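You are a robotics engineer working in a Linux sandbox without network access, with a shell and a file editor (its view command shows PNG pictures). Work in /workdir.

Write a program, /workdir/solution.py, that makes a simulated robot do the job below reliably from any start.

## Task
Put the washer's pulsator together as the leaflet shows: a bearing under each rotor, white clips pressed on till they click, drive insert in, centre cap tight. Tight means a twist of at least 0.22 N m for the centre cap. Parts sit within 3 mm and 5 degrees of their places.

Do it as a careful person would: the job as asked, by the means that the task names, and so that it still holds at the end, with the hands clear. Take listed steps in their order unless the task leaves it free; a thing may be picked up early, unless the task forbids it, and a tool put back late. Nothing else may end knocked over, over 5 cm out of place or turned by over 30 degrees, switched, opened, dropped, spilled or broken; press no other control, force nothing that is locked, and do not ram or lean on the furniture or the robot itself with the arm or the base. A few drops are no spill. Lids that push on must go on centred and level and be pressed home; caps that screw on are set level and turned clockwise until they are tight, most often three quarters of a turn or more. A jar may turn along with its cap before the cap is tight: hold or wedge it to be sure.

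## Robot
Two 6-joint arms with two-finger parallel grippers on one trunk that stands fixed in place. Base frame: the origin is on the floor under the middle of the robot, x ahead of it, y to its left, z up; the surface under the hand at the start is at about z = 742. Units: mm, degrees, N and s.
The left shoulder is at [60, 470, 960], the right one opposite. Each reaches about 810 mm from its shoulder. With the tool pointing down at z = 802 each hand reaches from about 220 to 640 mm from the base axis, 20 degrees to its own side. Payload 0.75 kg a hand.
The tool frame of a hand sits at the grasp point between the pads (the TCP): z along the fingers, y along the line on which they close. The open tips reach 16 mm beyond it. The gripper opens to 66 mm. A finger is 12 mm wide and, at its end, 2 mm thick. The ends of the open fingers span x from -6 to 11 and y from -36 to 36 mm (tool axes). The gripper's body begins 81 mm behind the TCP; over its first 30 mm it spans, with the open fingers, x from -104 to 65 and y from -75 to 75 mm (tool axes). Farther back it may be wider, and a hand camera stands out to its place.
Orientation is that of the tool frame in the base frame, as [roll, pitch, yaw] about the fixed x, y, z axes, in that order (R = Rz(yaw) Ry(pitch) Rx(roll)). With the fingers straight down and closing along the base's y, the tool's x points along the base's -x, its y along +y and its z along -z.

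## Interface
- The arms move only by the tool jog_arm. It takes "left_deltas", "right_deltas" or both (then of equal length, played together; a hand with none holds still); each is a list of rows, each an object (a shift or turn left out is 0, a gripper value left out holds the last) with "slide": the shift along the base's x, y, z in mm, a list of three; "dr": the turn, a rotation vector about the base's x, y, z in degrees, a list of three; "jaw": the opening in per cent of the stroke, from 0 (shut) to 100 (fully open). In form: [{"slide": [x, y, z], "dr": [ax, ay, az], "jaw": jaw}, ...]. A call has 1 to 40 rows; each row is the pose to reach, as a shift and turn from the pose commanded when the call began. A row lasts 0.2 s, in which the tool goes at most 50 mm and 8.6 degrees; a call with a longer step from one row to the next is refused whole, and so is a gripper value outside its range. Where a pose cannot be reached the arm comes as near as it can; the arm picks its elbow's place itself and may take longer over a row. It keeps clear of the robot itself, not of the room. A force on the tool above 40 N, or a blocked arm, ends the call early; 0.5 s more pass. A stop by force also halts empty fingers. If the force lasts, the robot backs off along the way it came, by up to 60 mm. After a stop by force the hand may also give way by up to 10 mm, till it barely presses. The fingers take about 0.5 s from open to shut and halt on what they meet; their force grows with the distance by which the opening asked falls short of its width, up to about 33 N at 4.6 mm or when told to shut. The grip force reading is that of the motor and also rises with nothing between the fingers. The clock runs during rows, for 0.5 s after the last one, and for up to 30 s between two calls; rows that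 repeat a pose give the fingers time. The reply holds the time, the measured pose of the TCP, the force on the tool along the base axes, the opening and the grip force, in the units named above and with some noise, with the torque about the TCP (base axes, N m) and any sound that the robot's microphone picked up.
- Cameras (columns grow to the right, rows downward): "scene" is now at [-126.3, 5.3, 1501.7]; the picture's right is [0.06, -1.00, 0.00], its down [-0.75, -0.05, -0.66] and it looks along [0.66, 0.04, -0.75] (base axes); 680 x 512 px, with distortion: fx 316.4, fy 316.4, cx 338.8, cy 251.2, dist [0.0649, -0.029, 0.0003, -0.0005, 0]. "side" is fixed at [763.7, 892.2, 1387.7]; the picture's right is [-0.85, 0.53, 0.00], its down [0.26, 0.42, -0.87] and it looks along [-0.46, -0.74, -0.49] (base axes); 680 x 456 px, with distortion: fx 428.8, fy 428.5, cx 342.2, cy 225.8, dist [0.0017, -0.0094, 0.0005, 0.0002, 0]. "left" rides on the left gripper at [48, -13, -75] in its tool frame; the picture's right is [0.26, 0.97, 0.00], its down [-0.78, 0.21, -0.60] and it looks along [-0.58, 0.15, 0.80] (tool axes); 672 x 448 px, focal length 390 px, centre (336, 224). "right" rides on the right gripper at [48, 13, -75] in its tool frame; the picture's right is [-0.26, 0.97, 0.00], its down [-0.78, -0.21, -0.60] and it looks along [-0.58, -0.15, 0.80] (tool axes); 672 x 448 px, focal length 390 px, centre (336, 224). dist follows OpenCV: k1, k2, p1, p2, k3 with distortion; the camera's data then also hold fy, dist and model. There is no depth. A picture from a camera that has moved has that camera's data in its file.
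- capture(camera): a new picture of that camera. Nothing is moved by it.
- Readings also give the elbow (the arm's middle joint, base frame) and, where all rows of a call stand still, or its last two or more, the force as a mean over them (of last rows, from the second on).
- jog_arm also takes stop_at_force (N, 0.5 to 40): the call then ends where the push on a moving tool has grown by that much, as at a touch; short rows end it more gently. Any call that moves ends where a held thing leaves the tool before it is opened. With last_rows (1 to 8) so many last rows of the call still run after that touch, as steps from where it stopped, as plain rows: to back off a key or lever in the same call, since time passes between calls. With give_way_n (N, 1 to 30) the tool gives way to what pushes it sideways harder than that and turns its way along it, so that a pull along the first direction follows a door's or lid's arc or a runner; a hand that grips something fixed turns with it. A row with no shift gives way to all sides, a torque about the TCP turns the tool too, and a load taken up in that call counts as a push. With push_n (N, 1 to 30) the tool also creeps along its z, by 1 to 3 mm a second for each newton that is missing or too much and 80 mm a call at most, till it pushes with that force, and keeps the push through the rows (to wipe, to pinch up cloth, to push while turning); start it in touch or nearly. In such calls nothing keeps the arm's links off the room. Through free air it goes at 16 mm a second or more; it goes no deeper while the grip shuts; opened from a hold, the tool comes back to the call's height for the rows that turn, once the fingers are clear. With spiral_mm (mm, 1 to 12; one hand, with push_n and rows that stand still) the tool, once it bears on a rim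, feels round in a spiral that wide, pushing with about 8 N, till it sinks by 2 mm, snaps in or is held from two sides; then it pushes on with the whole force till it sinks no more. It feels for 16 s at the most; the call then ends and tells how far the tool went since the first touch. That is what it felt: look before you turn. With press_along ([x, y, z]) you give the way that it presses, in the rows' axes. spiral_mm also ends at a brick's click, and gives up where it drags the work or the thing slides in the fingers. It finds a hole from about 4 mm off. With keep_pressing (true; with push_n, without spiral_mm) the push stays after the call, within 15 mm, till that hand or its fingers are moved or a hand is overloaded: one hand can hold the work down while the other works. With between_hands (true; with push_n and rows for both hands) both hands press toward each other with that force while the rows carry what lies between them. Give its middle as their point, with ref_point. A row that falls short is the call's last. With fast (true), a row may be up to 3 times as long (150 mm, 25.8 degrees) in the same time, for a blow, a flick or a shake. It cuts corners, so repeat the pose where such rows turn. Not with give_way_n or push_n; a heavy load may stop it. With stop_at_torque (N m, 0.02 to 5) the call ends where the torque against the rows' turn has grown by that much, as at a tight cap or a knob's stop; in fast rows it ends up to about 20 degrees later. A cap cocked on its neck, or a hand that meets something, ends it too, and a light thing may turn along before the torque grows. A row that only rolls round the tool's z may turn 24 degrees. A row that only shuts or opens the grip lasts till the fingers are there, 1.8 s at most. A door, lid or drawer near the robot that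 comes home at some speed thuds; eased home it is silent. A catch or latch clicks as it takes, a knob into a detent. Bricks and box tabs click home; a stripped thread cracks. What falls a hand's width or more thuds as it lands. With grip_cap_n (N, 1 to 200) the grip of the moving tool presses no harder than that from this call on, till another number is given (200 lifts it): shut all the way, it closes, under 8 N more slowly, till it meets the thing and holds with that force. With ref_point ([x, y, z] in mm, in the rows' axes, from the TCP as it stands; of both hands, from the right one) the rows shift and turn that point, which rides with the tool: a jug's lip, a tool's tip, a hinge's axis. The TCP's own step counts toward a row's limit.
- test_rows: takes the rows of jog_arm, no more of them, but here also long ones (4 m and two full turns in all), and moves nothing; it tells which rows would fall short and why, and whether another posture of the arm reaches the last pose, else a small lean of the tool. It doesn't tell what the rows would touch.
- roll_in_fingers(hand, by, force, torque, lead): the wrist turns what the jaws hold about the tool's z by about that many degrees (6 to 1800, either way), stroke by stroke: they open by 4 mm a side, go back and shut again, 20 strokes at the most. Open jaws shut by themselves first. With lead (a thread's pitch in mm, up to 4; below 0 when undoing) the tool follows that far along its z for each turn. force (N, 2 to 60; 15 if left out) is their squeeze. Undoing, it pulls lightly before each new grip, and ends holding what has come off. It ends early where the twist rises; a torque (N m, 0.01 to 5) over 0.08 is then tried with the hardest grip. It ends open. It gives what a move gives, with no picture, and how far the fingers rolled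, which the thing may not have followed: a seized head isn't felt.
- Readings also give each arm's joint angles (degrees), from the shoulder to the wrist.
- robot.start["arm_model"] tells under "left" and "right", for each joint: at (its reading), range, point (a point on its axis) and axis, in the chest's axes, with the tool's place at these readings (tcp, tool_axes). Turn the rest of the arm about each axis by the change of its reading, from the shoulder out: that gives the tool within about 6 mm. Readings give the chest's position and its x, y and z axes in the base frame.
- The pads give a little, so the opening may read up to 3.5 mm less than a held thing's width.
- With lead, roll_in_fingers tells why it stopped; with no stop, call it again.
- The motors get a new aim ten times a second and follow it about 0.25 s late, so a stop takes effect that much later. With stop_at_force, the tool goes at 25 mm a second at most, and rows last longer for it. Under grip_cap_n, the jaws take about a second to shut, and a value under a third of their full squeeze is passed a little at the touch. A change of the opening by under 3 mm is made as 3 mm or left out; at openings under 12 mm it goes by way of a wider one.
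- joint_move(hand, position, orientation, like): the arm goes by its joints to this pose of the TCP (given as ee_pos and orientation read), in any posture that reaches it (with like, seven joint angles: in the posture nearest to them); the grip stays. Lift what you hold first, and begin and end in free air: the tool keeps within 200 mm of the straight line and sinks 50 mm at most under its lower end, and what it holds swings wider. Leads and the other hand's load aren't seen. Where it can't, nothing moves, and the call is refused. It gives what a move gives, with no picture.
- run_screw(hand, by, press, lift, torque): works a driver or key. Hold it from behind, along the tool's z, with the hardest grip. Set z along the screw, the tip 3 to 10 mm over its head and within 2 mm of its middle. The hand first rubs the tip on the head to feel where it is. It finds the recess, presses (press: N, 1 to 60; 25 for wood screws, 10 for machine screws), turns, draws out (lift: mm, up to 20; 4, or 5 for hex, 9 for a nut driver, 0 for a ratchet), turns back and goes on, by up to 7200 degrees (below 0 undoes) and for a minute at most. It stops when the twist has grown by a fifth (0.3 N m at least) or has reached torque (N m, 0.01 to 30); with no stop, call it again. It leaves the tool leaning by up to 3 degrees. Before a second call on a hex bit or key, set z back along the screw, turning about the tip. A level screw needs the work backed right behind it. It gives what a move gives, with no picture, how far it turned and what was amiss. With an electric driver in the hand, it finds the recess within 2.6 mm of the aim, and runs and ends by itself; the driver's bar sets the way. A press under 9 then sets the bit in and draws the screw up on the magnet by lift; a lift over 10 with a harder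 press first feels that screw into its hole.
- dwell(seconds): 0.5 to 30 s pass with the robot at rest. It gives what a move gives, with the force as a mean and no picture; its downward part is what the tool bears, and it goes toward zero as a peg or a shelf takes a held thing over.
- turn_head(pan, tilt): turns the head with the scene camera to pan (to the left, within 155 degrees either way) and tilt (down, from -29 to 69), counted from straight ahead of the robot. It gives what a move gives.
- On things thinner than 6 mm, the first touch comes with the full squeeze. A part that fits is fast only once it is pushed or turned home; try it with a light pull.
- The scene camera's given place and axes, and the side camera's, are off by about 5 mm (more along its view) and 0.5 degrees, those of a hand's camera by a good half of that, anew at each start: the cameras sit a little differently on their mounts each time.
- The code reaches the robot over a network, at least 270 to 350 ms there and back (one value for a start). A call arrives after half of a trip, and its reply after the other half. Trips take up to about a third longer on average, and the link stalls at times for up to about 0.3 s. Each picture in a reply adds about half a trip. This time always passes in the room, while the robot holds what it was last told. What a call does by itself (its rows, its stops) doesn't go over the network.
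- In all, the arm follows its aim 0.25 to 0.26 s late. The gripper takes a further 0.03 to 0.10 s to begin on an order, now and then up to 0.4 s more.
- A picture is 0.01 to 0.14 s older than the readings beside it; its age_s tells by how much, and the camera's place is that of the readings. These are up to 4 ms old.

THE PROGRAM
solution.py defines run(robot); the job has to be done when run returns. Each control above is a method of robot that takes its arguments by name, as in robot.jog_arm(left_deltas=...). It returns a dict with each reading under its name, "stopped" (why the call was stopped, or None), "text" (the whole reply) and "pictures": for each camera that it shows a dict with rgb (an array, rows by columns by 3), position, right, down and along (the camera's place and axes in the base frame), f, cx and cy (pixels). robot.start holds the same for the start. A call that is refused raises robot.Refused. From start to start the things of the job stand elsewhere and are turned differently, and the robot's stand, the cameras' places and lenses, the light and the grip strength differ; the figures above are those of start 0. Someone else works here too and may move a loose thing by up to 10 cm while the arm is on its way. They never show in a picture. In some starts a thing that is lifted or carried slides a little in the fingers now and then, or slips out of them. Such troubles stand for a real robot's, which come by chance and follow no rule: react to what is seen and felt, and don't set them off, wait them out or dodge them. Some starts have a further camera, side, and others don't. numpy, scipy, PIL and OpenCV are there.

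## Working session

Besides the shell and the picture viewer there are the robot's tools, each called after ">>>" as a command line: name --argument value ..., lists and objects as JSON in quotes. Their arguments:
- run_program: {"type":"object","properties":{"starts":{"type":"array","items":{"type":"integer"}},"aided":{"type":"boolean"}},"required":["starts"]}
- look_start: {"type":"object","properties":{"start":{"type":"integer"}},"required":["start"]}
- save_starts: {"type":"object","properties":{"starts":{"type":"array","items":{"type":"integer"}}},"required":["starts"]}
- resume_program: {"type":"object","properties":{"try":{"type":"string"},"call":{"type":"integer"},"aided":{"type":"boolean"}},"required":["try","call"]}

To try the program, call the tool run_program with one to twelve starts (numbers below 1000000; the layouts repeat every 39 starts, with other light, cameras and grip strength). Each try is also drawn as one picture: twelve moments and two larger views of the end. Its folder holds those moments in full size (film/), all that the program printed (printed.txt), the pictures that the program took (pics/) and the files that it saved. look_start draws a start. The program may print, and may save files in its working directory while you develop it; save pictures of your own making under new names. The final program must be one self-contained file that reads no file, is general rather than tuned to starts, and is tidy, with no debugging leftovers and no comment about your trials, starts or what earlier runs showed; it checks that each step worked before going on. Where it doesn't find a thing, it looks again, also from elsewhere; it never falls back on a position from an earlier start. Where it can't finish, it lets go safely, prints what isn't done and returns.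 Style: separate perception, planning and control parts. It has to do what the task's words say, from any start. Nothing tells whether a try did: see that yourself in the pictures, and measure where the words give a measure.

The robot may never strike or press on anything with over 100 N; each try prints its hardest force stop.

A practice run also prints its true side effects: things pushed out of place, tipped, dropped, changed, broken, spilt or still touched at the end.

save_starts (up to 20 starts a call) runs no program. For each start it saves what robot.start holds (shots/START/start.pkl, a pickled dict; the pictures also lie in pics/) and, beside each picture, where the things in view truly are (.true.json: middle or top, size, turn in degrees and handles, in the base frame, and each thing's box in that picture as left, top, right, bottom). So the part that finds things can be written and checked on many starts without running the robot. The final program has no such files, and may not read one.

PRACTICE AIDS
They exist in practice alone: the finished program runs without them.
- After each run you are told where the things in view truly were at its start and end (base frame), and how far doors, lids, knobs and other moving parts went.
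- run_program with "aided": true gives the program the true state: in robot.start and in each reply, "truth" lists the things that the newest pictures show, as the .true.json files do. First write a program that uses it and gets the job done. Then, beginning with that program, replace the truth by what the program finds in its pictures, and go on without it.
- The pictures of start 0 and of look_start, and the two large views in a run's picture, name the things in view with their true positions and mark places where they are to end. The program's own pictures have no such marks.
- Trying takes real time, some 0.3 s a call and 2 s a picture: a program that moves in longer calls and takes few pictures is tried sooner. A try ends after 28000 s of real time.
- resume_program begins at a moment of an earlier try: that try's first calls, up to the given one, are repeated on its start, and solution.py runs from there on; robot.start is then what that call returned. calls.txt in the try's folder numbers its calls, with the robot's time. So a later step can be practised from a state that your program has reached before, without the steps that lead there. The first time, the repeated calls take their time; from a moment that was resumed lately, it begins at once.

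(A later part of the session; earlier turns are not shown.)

```bash
cd /workdir && wc -l src/*.py dev/*.py && cat src/00_head.py src/10_camera.py
```

```text
   174 src/00_head.py
   187 src/10_camera.py
   117 src/15_outline.py
    57 src/20_calib.py
    69 src/25_parts.py
   269 src/40_plan.py
   160 src/60_arm.py
    19 dev/an5.py
    27 dev/cal0.py
    27 dev/common.py
    13 dev/crop0.py
    15 dev/crop1.py
    34 dev/dims.py
    32 dev/dots0.py
    19 dev/dots1.py
    55 dev/dots2.py
    43 dev/fing0.py
    33 dev/kin.py
     5 dev/load.py
    16 dev/mosaic.py
    22 dev/plot.py
    30 dev/rd.py
    14 dev/t_fing.py
    10 dev/t_plan.py
    11 dev/t_spot.py
    12 dev/tab.py
     7 dev/truth.py
    35 dev/x1.py
    23 dev/x10.py
    35 dev/x2.py
    22 dev/x3.py
    32 dev/x4.py
    36 dev/x5.py
    26 dev/x6.py
    19 dev/x7.py
    89 dev/x8.py
    86 dev/x9.py
    30 dev/xhead.py
    46 dev/xlib.py
    16 dev/xpick.py
  1972 total
"""Assembles a washer's pulsator in the leaflet's order: insert, cap, bearings, rotors, clips.

Units are mm, degrees and N. The file has four parts: geometry, perception, planning, control.
"""
from dataclasses import dataclass, replace
from functools import cached_property
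from itertools import product

import cv2
import numpy as np
from scipy import ndimage
from scipy.optimize import least_squares
from scipy.spatial import ConvexHull, cKDTree

# ======================================================================================
# Geometry
# ======================================================================================

X, Y, Z = np.eye(3)


def norm(v):
    return float(np.linalg.norm(v))


def unit(v):
    return np.asarray(v, float) / max(norm(v), 1e-12)


def rot(vector):
    """Rotation matrix of a rotation vector."""
    return cv2.Rodrigues(np.radians(np.asarray(vector, float)))[0]


def rotvec(matrix):
    """Rotation vector of a rotation matrix."""
    skew = np.array([matrix[2, 1] - matrix[1, 2], matrix[0, 2] - matrix[2, 0], matrix[1, 0] - matrix[0, 1]])
    if np.trace(matrix) < -0.99:
        return np.degrees(cv2.Rodrigues(matrix)[0].ravel())
    return unit(skew) * np.degrees(np.arctan2(norm(skew), np.trace(matrix) - 1))


def angle_between(a, b):
    return float(np.degrees(np.arctan2(norm(np.cross(a, b)), np.dot(a, b))))


def swing(a, b):
    """The smallest rotation that takes direction a to direction b."""
    axis = np.cross(a, b)
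    return rot((unit(axis) if norm(axis) > 1e-9 else X) * angle_between(a, b))


def heading(v):
    return float(np.degrees(np.arctan2(v[1], v[0])))


def wrap(angle, period=360.0):
    return (angle + period / 2) % period - period / 2


def circle(radius, z, count=48, first=0.0):
    a = np.radians(first) + np.arange(count) * 2 * np.pi / count
    return np.column_stack([radius * np.cos(a), radius * np.sin(a), np.full(count, float(z))])


class Pose:
    """A rigid frame: origin p and axes R (columns)."""

    def __init__(self, p=(0, 0, 0), R=None):
        self.p = np.array(p, float)
        self.R = np.eye(3) if R is None else R

    def __matmul__(self, other):
        if isinstance(other, Pose):
            return Pose(self.p + self.R @ other.p, self.R @ other.R)
        return np.asarray(other, float) @ self.R.T + self.p

    @property
    def axis(self):
        return self.R[:, 2]

    def inverse(self):
        return Pose(-self.R.T @ self.p, self.R.T)

    def shifted(self, shift):
        return Pose(self.p + shift, self.R)

    def turned(self, R, about):
        return Pose(about + R @ (self.p - about), R @ self.R)

    def spun(self, angle):
        """Turned about its own axis."""
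        return Pose(self.p, self.R @ rot(Z * angle))

    def toward(self, other, share):
        return Pose(self.p + share * (other.p - self.p), rot(share * rotvec(other.R @ self.R.T)) @ self.R)

    def gap_to(self, other):
        """Distance and angle to another pose."""
        return norm(other.p - self.p), norm(rotvec(other.R @ self.R.T))


# The arms: waist, shoulder, elbow, forearm roll, wrist pitch and tool roll.
SIDES = ("left", "right")
SHOULDER = {"left": np.array([60.0, 470.0, 960.0]), "right": np.array([60.0, -470.0, 960.0])}
UPPER_ARM, UPPER_ARM_CRANK, FOREARM, HAND = 305.7, 11.31, 299.9, 199.8
STROKE = 66.0
FINGERTIPS = np.array([3.4, 0.0, 16.0])


def finger_section(back):
    """Bounds of a finger that far behind its tip: least and greatest x, inner and outer y beyond the opening."""
    return -1.5 - 0.357 * back, 8.3 + 0.204 * back, 0.098 * back, 2.1 + 0.433 * back


def outside_finger(points, finger, opening):
    """How far points of the tool's frame lie outside each of the five faces of a finger (1 or -1)."""
    back = FINGERTIPS[2] - points[..., 2]
    x, y = points[..., 0], finger * points[..., 1] - opening / 2
    low, high, inner, outer = finger_section(back)
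    return np.stack([-back, low - x, x - high, inner - y, y - outer], -1)


def forward(side, q, with_jacobian=False):
    """Tool pose at joint angles q; the Jacobian is per radian."""
    waist = rot(Z * q[0])
    elbow = SHOULDER[side] + waist @ rot(Y * (q[1] + UPPER_ARM_CRANK))[:, 2] * UPPER_ARM
    forearm = waist @ rot(Y * (q[1] + q[2]))
    wrist = elbow + forearm[:, 2] * FOREARM
    hand = forearm @ rot(Z * q[3]) @ rot(Y * q[4])
    tool = Pose(wrist + hand[:, 2] * HAND, hand @ rot(Z * q[5]))
    if not with_jacobian:
        return tool
    axes = np.array([Z, waist[:, 1], waist[:, 1], forearm[:, 2], hand[:, 1], hand[:, 2]])
    pivots = np.array([SHOULDER[side], SHOULDER[side], elbow, wrist, wrist, wrist])
    return tool, np.vstack([np.cross(axes, tool.p - pivots).T, axes.T])


def stretch(side, tool):
    """Distance from the shoulder to the wrist."""
    return norm(tool.p - tool.axis * HAND - SHOULDER[side])


def inverse(side, tool):
    """Joint angles for a tool pose, elbow up; beyond the reach, those of the stretched arm."""
    wrist = tool.p - tool.axis * HAND - SHOULDER[side]
    span = min(norm(wrist), UPPER_ARM + FOREARM - 1e-3)
    slope = angle_between(Z, wrist)
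    upper = np.degrees(np.arccos((UPPER_ARM ** 2 + span ** 2 - FOREARM ** 2) / (2 * UPPER_ARM * span)))
    lower = np.degrees(np.arccos((FOREARM ** 2 + span ** 2 - UPPER_ARM ** 2) / (2 * FOREARM * span)))
    m = (rot(Z * heading(wrist)) @ rot(Y * (slope + lower))).T @ tool.R
    return np.array([heading(wrist), slope - upper - UPPER_ARM_CRANK, upper + lower + UPPER_ARM_CRANK,
                     heading(m[:, 2]), angle_between(Z, m[:, 2]), heading([-m[2, 0], m[2, 1]])])


def hand_axes(facing, lean):
    """Tool axes with the fingers closing level: the camera faces that way, and the fingers lean out that way."""
    return rot(Z * facing) @ rot(Y * (180 - lean))


# The disc's frame: origin in the middle of its dotted face, x through a peg.
DISC_RADIUS = 140.0
BOARD_TOP, BENCH_TOP = -28.0, -40.0
BOARD_HALF = np.array([160.0, 420.0])
BOARD_PINS = np.array([(x, 215.0, BOARD_TOP) for x in (-100.0, -10.0, 80.0)])
PEGS = circle(88.0, 0.0, 3)
PEG_SHOULDER, PEG_TOP = 30.0, 36.0
HUB_TOP = 12.7


def ground_level(points, margin=0.0):
    """Height of bench, board or disc under points of the disc's frame."""
    level = np.where((np.abs(points[..., :2]) < BOARD_HALF + margin).all(-1), BOARD_TOP, BENCH_TOP)
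    return np.where(np.hypot(points[..., 0], points[..., 1]) < DISC_RADIUS + margin, 0.0, level)


# ======================================================================================
# Perception
# ======================================================================================

class View:
    """A picture with the pose of its camera (axes: right, down, along); for a hand's, also of tool and fingers."""

    def __init__(self, picture, pose=None, tool=None, opening=None):
        self.picture, self.tool, self.opening = picture, tool, opening
        self.rgb = picture["rgb"]
        if pose is None:
            u, _, vt = np.linalg.svd(np.column_stack([picture[k] for k in ("right", "down", "along")]))
            pose = Pose(picture["position"], u @ vt)
        self.pose = pose
        self.focal = np.array([picture["f"], picture.get("fy", picture["f"])], float)
        self.centre = np.array([picture["cx"], picture["cy"]], float) - 0.5
        self.bulge = tuple(picture.get("dist", (0.0, 0.0)))[:2]

    def at(self, pose):
        return View(self.picture, pose)

    def project(self, points):
        local = (points - self.pose.p) @ self.pose.R
        u = local[..., :2] / np.maximum(local[..., 2:], 1.0)
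        if any(self.bulge):
            r2 = np.minimum((u ** 2).sum(-1, keepdims=True), 2.6)
            u = u * (1 + self.bulge[0] * r2 + self.bulge[1] * r2 ** 2)
        return u * self.focal + self.centre

    def rays(self, pixels):
        """Lines of sight through pixels of a picture without distortion."""
        u = (np.asarray(pixels, float) - self.centre) / self.focal
        return np.concatenate([u, np.ones_like(u[..., :1])], -1) @ self.pose.R.T

    def on_level(self, pixels, z):
        rays = self.rays(pixels)
        return self.pose.p + rays * (z - self.pose.p[2]) / np.minimum(rays[..., 2:], -1e-3)

    def inside(self, pixels, margin=0.0):
        return ((pixels >= margin) & (pixels <= np.array(self.rgb.shape[1::-1]) - 1 - margin)).all(-1)

    def shows(self, points):
        """Which points lie in the picture and not behind a finger."""
        shown = self.inside(self.project(points), 3.0)
        if self.tool is None:
            return shown
        eye, local = self.tool.inverse() @ self.pose.p, self.tool.inverse() @ points
        for finger in (1, -1):
            near, far = (outside_finger(end, finger, self.opening) - 0.6 for end in (eye, local))
            crossing = near / (near - far + 1e-9)
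            enters = np.where(near > far, crossing, 0).max(-1)
            leaves = np.where(near > far, 1, crossing).min(-1)
            shown &= enters >= leaves
        return shown

    @cached_property
    def tones(self):
        """Lightness and two colour differences on a logarithmic scale."""
        logs = np.log(cv2.GaussianBlur(self.rgb.astype(np.float32), (0, 0), 0.8) + 25)
        return logs @ np.float32([[0.33, 0.6, -0.5], [0.34, 0, 1], [0.33, -0.6, -0.5]])

    @cached_property
    def edges(self):
        """Sharp edges as vectors up to length one, pointing at twice the angle of the edge's normal."""
        fine = self.tones - cv2.GaussianBlur(self.tones, (0, 0), 4)
        gx, gy, fx, fy = (cv2.Sobel(image, -1, i, 1 - i, scale=1 / 8) for image in (self.tones, fine) for i in (1, 0))
        power = np.maximum((gx * fx + gy * fy).sum(2), 0)
        scale = power / (power + 0.016 ** 2) / ((gx * gx + gy * gy).sum(2) + 1e-9)
        return np.dstack([(gx * gx - gy * gy).sum(2), 2 * (gx * gy).sum(2)]) * scale[..., None]


def sample(image, pixels):
    """The image's values on a two-dimensional array of pixel positions."""
    pixels = np.clip(pixels, -1e4, 1e4).astype(np.float32)
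    return cv2.remap(image, pixels, None, cv2.INTER_LINEAR, borderMode=cv2.BORDER_REPLICATE)


def disk(diameter):
    return cv2.getStructuringElement(cv2.MORPH_ELLIPSE, (int(diameter) | 1,) * 2)


# ---- The disc ------------------------------------------------------------------------

def dot_pattern():
    """The drain holes in the disc's face: eight rings, left blank around the ribs and pegs."""
    dots = np.vstack([circle(r, 0.0, 3 * round(2 * np.pi * r / 34.5), 60.0) for r in 46 + 11.5 * np.arange(8)])
    off_rib = np.radians(wrap(np.degrees(np.arctan2(dots[:, 1], dots[:, 0])) - 60, 120))
    from_rib = np.hypot(dots[:, 0], dots[:, 1]) * np.abs(np.sin(off_rib))
    return dots[(from_rib > 17) & (cKDTree(PEGS).query(dots)[0] > 38)]


DOTS = dot_pattern()
DOT_TREE = cKDTree(DOTS)


def spot_disc(view, height):
    """Rough pose of the disc in an overview, as a white round on an oblong of wood; or None."""
    cell = 5.0
    gx, gy = np.meshgrid(np.arange(0, 1100, cell), np.arange(-1000, 1000, cell), indexing="ij")
    pixels = view.project(np.dstack([gx, gy, np.full_like(gx, height)]))
    top = sample(view.rgb, pixels).astype(np.float32) * view.inside(pixels)[..., None]
    warmth = (top[..., 0] - top[..., 2]) / (top.max(2) + 20)
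    wood = np.clip((warmth - 0.14) / 0.12, 0, 1) * (top[..., 0] > 110)
    white = (1 - wood) * np.clip((top.min(2) - 110) / 70, 0, 1)
    face = disk(2 * DISC_RADIUS / cell).astype(np.float32)
    whiteness = cv2.filter2D(white, -1, face / face.sum())
    kx, ky = np.mgrid[-95:96, -95:96] * cell
    best = (0.0, None)
    for yaw in np.arange(-60, 60, 1.5):
        local = np.dstack([kx, ky]) @ rot(Z * yaw)[:2, :2]
        beyond = (np.abs(local) - BOARD_HALF * 0.96).max(2)
        middle = np.hypot(kx, ky) < DISC_RADIUS
        board = (beyond < 0) & ~middle
        kernel = (board - 0.5 * ((beyond > 10) & (beyond < 40)) - 2.0 * middle) / board.sum()
        score = cv2.filter2D(wood, -1, kernel.astype(np.float32)) * whiteness
        at = np.unravel_index(score.argmax(), score.shape)
        if score[at] > best[0]:
            best = (score[at], Pose([gx[at], gy[at], height], rot(Z * yaw)))
    return best[1] if best[0] > 0.2 else None


def find_dots(rgb):
    """Middles of small dark spots on a light ground."""
    grey = cv2.GaussianBlur(rgb.astype(np.float32).mean(2), (0, 0), 0.8)
    ground = cv2.morphologyEx(grey, cv2.MORPH_CLOSE, np.ones((21, 21), np.uint8))
    depth = (1 - grey / np.maximum(ground, 1)) * (ground > 70)
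    found = np.empty((0, 2))
    for level in (0.3, 0.14):
        count, labels, boxes, _ = cv2.connectedComponentsWithStats((depth > level).astype(np.uint8))
        x, y, w, h, area = boxes.T
        keep = np.flatnonzero((area >= 4) & (np.maximum(w, h) <= 24) & (area >= 0.5 * w * h) & (x > 1) & (y > 1)
                              & (x + w < rgb.shape[1] - 1) & (y + h < rgb.shape[0] - 1))
        if len(keep):
            new = np.array(ndimage.center_of_mass(depth - level + 0.02, labels, keep))[:, ::-1]
            found = np.vstack([found, new[cKDTree(found).query(new)[0] > 4] if len(found) else new])
    return found


def _camera_from_dots(view, pixels, dots, guess, doubt):
    """Gauss-Newton steps for the camera's pose, drawn lightly toward the guess."""
    pose, u = view.pose, (pixels - view.centre) / view.focal
    pull = np.diag(np.repeat([1 / doubt, 300 / doubt], 3) ** 2) * (0.5 / view.focal[0]) ** 2
    for _ in range(2):
        local = pose.inverse() @ dots
        x, y, w, o = local[:, 0] / local[:, 2], local[:, 1] / local[:, 2], 1 / local[:, 2], np.zeros(len(dots))
        jac = np.vstack([np.column_stack([-w, o, x * w, x * y, -1 - x * x, y]),
                         np.column_stack([o, -w, y * w, 1 + y * y, -x * y, -x])])
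        back = pose.inverse() @ guess
        step = np.linalg.solve(jac.T @ jac + pull, jac.T @ np.r_[u[:, 0] - x, u[:, 1] - y]
                               + pull @ np.r_[back.p, np.radians(rotvec(back.R))])
        pose = pose @ Pose(step[:3], rot(np.degrees(step[3:])))
    return view.at(pose)


def camera_over_disc(view, disc, doubt):
    """The hand camera's pose in the disc's frame, from the dots; or None.

    doubt (mm) is how far the disc may appear from where the view's pose would put it.
    """
    guess = view.at(disc.inverse() @ view.pose)
    pixels = find_dots(view.rgb)
    pixels = pixels[np.linalg.norm(guess.on_level(pixels, 0.0), axis=1) < DISC_RADIUS + doubt]
    if len(pixels) < 12:
        return None
    flat = guess.on_level(pixels, 0.0)
    irregular = np.abs(cKDTree(flat).query(flat, 5)[0][:, 1:] - 11.8).max(1)
    fits = []
    for seed in np.argsort(irregular + np.linalg.norm(flat - guess.pose.p, axis=1) / 100)[:12:4]:
        spread = np.linalg.norm(flat - flat[seed], axis=1)
        for match in DOT_TREE.query_ball_point(flat[seed], doubt):
            fit = guess.at(guess.pose.shifted(DOTS[match] - flat[seed]))
            for radius, slack in ((20, 3), (35, 3), (60, 3), (100, 3), (160, 2.5), (400, 2), (400, 1), (400, 0.5)):
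                miss, nearest = DOT_TREE.query(fit.on_level(pixels, 0.0))
                good = (miss < slack) & (spread < radius)
                if good.sum() < 4:
                    break
                fit = _camera_from_dots(fit, pixels[good], DOTS[nearest[good]], guess.pose, doubt / 2)
            else:
                fits.append((int(good.sum()), fit.pose))
    if not fits:
        return None
    count, pose = max(fits, key=lambda fit: fit[0])
    rival = max((n for n, other in fits if pose.gap_to(other)[0] > 4), default=0)
    lead = 1.0 if pose.gap_to(guess.pose)[0] < 5 else 1.3
    return pose if count >= max(12, lead * rival, 0.3 * len(pixels)) else None
```

```bash
cd /workdir && cat src/15_outline.py src/20_calib.py src/25_parts.py
```

```text
# ---- Outlines ------------------------------------------------------------------------

def straight_edge(a, b, faces=(None, None), sharp=True, spacing=2.5):
    """Short pieces of an edge, each a row: middle, run, the normals of its two faces, and whether it is sharp."""
    count = max(1, round(norm(b - a) / spacing))
    normals = [np.zeros(3) if face is None else face for face in faces]
    return [np.r_[a + (i + 0.5) / count * (b - a), (b - a) / count, normals[0], normals[1], sharp]
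            for i in range(count)]


def turned_edges(profile, creases, sides=36):
    """Edges of a solid turned from a profile of (radius, z); those not named as creases show only in silhouette."""
    rings = np.array([circle(radius, z, sides) for radius, z in profile])
    ahead = np.roll(rings, -1, 1)
    faces = np.cross(ahead[:-1] - rings[1:], ahead[1:] - rings[:-1])
    faces = np.concatenate([[np.tile(-Z, (sides, 1))], faces / np.linalg.norm(faces, axis=2, keepdims=True),
                            [np.tile(Z, (sides, 1))]])
    pieces = []
    for i, k in np.ndindex(len(rings), sides):
        pieces += straight_edge(rings[i, k], ahead[i, k], faces[i:i + 2, k], i in creases)
        if i:
            pieces += straight_edge(rings[i - 1, k], rings[i, k], faces[i, [k - 1, k]], sides <= 6)
    return pieces


def hole_edge(radius, z, face):
    rim = circle(radius, z, 20)
    return [piece for k in range(20) for piece in straight_edge(rim[k - 1], rim[k], (face, face))]


class Outline:
    """The edges of a solid, to be matched with pictures."""

    def __init__(self, pieces):
        self.points, self.runs, self.face_a, self.face_b, sharp = np.split(np.array(pieces), [3, 6, 9, 12], 1)
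        self.sharp = sharp[:, 0] > 0

    def trace(self, view, pose):
        """The pieces that a view shows: their points, pixels, normals in the picture and lengths in pixels."""
        sight = pose.inverse() @ view.pose.p - self.points
        a, b = (sight * self.face_a).sum(1) >= 0, (sight * self.face_b).sum(1) >= 0
        facing = (a != b) | (a & self.sharp)
        points, runs = pose @ self.points[facing], self.runs[facing] @ pose.R.T
        shown = view.shows(points)
        pixels = view.project(points[shown])
        along = view.project(points[shown] + runs[shown]) - pixels
        lengths = np.linalg.norm(along, axis=1) + 1e-9
        return points[shown], pixels, along[:, ::-1] * (1, -1) / lengths[:, None], lengths

    def match(self, view, pose, shifts=((0.0, 0.0),), edges=None):
        """For each shift in the picture, the share of the outline that lies on edges."""
        _, pixels, normals, lengths = self.trace(view, pose)
        if len(pixels) < 6:
            return np.zeros(len(shifts))
        found = sample(view.edges if edges is None else edges, np.asarray(shifts)[:, None] + pixels)
        doubled = np.column_stack([normals[:, 0] ** 2 - normals[:, 1] ** 2, 2 * normals.prod(1)])
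        return (found * doubled).sum(2) @ lengths / lengths.sum()

    def slide(self, view, poses, reach):
        """Each pose moved across the view, by up to reach (mm), to its best match; the best comes first."""
        scale = view.focal[0] / (view.pose.inverse() @ poses[0].p)[2]
        blur = max(1.0, 0.6 * scale)
        edges = cv2.GaussianBlur(view.edges, (0, 0), blur)
        steps = np.arange(-reach * scale, reach * scale + 1, 1.4 * blur)
        shifts = np.dstack(np.meshgrid(steps, steps)).reshape(-1, 2)
        found = []
        for pose in poses:
            scores = self.match(view, pose, shifts, edges)
            found.append((scores.max(), pose.shifted(view.pose.R[:, :2] @ shifts[scores.argmax()] / scale)))
        return [pose for _, pose in sorted(found, key=lambda item: -item[0])]

    def _pulls(self, view, pose, reach):
        """For each piece: how it moves with the pose, how far off the nearest edge lies, and its weight."""
        points, pixels, normals, lengths = self.trace(view, pose)
        if not len(points):
            return np.empty((0, 8))
        steps = np.arange(-reach - 1, reach + 1.1, 0.25)
        tones = sample(view.tones, pixels[:, None] + normals[:, None] * steps[:, None])
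        slope = ndimage.gaussian_filter1d(np.linalg.norm(tones[:, 6:] - tones[:, :-6], axis=2) / 1.5, 1.5)
        middle, steps = slope[:, 1:-1], steps[4:-4]
        merit = ((middle > slope[:, :-2]) & (middle >= slope[:, 2:])) * middle ** 2 / (middle ** 2 + 0.035 ** 2)
        best = (merit * (1 - 0.4 * (steps / reach) ** 2)).argmax(1)
        moves = np.column_stack([((view.project(points + 0.1 * e) - pixels) * normals).sum(1) * 10 for e in np.eye(3)])
        return np.column_stack([moves, np.radians(np.cross(points - pose.p, moves)), steps[best],
                                merit[np.arange(len(best)), best] * np.minimum(lengths / 8, 1)])

    def fit(self, views, pose, expected, spread, axes=np.eye(3), reaches=(7, 5, 3, 2)):
        """Draws a pose onto the edges. spread: how far it may be from the expected one, along and about the axes."""
        frame = np.kron(np.eye(2), axes)
        hold = frame @ np.diag(1 / np.square(spread)) @ frame.T
        for reach in reaches:
            pulls = np.vstack([self._pulls(view, pose, reach) for view in views])
            jac, miss, step = pulls[:, :6], pulls[:, 6], np.zeros(6)
            back = hold @ np.r_[expected.p - pose.p, rotvec(expected.R @ pose.R.T)]
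            for slack in (reach, reach / 2, reach / 4):
                weighted = jac.T * pulls[:, 7] / (1 + ((miss - jac @ step) / slack) ** 2)
                step = np.linalg.solve(weighted @ jac + hold, weighted @ miss + back)
            pose = Pose(pose.p + step[:3], rot(step[3:]) @ pose.R)
        return pose


def find_fingertips(views):
    """Where the middle of the open fingertips lies in the camera's frame, from pictures with unlike backgrounds."""
    pieces = []
    for finger in (1, -1):
        def corner(back, x, y):
            bounds = finger_section(back)
            return np.array([bounds[x], finger * (views[0].opening / 2 + bounds[y]), FINGERTIPS[2] - back]) - FINGERTIPS
        pieces += (straight_edge(corner(0, 0, 2), corner(0, 1, 2), spacing=1.5)
                   + straight_edge(corner(1, 0, 2), corner(36, 0, 2)) + straight_edge(corner(1, 1, 3), corner(27, 1, 3)))
    fingers = Outline(pieces)
    blend = View({**views[0].picture, "rgb": np.mean([view.rgb for view in views], 0)}, Pose())
    expected = views[0].pose.inverse() @ views[0].tool @ Pose(FINGERTIPS)
    rough = fingers.slide(blend, [expected.shifted(Z * depth) for depth in (-4, 0, 4)], 8.0)[0]
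    return fingers.fit([blend], rough, expected, (4, 4, 4, 0.4, 0.4, 0.4), reaches=(10, 7, 5, 3, 2)).p


# ---- Calibration ---------------------------------------------------------------------

class ArmErrors:
    """How an arm differs from its readings: joint offsets, sag, and the camera's seat on its mount."""

    SPREAD = np.array([2, 1.5, 1.5, 3, 3, 3, 0.6, 0.4, 3, 3, 3, 0.3, 0.3, 0.3])

    def __init__(self, side, mount, values=None):
        self.side, self.given_mount = side, mount
        self.values = np.zeros(len(self.SPREAD)) if values is None else values
        self.mount = Pose(mount.p + self.values[8:11], rot(self.values[11:14]) @ mount.R)

    def offsets(self, q):
        upper, fore = np.sin(np.radians([q[1] + UPPER_ARM_CRANK, q[1] + q[2]]))
        hand = np.sin(np.radians(q[1] + q[2] + q[4] * np.cos(np.radians(q[3]))))
        loads = np.array([0.65 * upper + 0.35 * fore + 0.1 * hand, 0.8 * fore + 0.25 * hand]) - 0.7
        return self.values[:6] + np.r_[0, self.values[6:8] * loads, 0, 0, 0]

    def tool(self, q):
        """Where the tool truly is at these readings."""
        return forward(self.side, q + self.offsets(q))

    def readings(self, tool):
        """The readings at which the tool truly has this pose."""
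        q = inverse(self.side, tool)
        return q - self.offsets(q - self.values[:6])


class Calibration:
    """Estimates the disc's pose and both arms' errors from hand-camera sightings of the disc."""

    def __init__(self, mounts):
        self.errors = {side: ArmErrors(side, mounts[side]) for side in SIDES}
        self.sightings = []
        self.fingertips = {}
        self.rough_disc = self.disc = None

    def _unpack(self, x):
        disc = Pose(self.rough_disc.p + x[:3], rot(Z * x[3]) @ self.rough_disc.R)
        return disc, {side: ArmErrors(side, self.errors[side].given_mount, values)
                      for side, values in zip(SIDES, np.split(x[4:], 2))}

    def _misfit(self, x):
        disc, errors = self._unpack(x)
        terms = [x / np.r_[25, 25, 15, 4, ArmErrors.SPREAD, ArmErrors.SPREAD]]
        for side, q, camera in self.sightings:
            seen = errors[side].tool(q) @ errors[side].mount @ camera.inverse()
            terms += [(seen.p - disc.p) / 0.6, rotvec(seen.R @ disc.R.T) / 0.12]
        terms += [(errors[side].mount @ seen - FINGERTIPS) / 0.12 for side, seen in self.fingertips.items()]
        return np.concatenate(terms)

    def solve(self):
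        yaw = rotvec(self.disc.R @ self.rough_disc.R.T)[2]
        x = np.concatenate([self.disc.p - self.rough_disc.p, [yaw]] + [self.errors[side].values for side in SIDES])
        self.disc, self.errors = self._unpack(least_squares(self._misfit, x, loss="soft_l1", f_scale=3, max_nfev=15).x)


# ---- The parts -----------------------------------------------------------------------

@dataclass(frozen=True, eq=False)
class Kind:
    """A kind of part. Its frame lies in its middle, with z up as it is fitted."""

    name: str
    radius: float
    height: float
    grip_width: float
    grip_level: float       # where along z the fingertips take it
    press_opening: float    # at which the fingertips bear on its top
    outline: Outline
    two_way: bool = False   # both ends are alike
    six_sided: bool = False

    @cached_property
    def hull(self):
        """Points on its rims."""
        return np.vstack([circle(self.radius, -self.height / 2, 24), circle(self.radius, -3.0, 24),
                          circle(self.grip_width / 2, self.height / 2, 24)])


INSERT = Kind("drive insert", 11.0, 28.0, 19.0, 7.0, 11.0, Outline(
    turned_edges([(9.6, -14), (11, -12.4), (11, 12.4), (9.6, 14)], (0, 1, 2, 3), sides=6)
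    + hole_edge(5.1, 14, Z) + hole_edge(5.1, -14, -Z)), two_way=True, six_sided=True)
CAP = Kind("centre cap", 27.0, 31.0, 54.0, 0.0, 20.0, Outline(
    turned_edges([(27, -15.5), (27, 11.2), (26.1, 14.5)], (0, 1, 2))))
BEARING = Kind("bearing", 13.0, 8.0, 26.0, -1.0, 15.5, Outline(
    turned_edges([(12.2, -4), (13, -3.2), (13, 3.2), (12.2, 4)], (0, 3)) + hole_edge(6.3, 4, Z) + hole_edge(5.5, 3.2, Z)
    + hole_edge(6.3, -4, -Z) + hole_edge(5.5, -3.2, -Z)), two_way=True)
ROTOR = Kind("rotor", 28.0, 22.0, 22.0, 3.0, 13.0, Outline(
    turned_edges([(28, -11), (28, -8.8)], ()) + turned_edges([(11, -3), (11, 10.5)], (1,))[36:]
    + hole_edge(5.55, 10.5, Z) + hole_edge(5.7, -11, -Z)))
CLIP = Kind("clip", 10.0, 13.0, 20.0, -1.5, 5.0, Outline(
    turned_edges([(10, -6.5), (10, 5.5), (9.75, 6.4)], (0, 2)) + hole_edge(3.5, -6.5, -Z)))
UPSIDE_DOWN = Pose(R=rot(Y * 180))


@dataclass(eq=False)
class Part:
    kind: Kind
    pose: Pose


@dataclass(frozen=True, eq=False)
class Seat:
    """A part's place on the disc. Its levels are those of the part's foot."""

    name: str
    kind: Kind
    place: np.ndarray
    mouth: float        # where it has to be centred
    entered: float      # below this it has found its way in
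    home: float

    def pose(self, level):
        return Pose(self.place + Z * (level + self.kind.height / 2))


PEG_NAMES = ("far", "left", "right")
SEATS = [Seat("drive insert", INSERT, np.zeros(3), HUB_TOP, 10.0, -1.5),
         Seat("centre cap", CAP, np.zeros(3), HUB_TOP, 9.7, 0.0),
         *(Seat(f"{name} {kind.name}", kind, peg, *levels)
           for kind, *levels in ((BEARING, PEG_SHOULDER, 32.5, -1.5), (ROTOR, PEG_SHOULDER, 26.0, 6.5),
                                 (CLIP, PEG_TOP, 34.5, 29.5))
           for name, peg in zip(PEG_NAMES, PEGS))]
```

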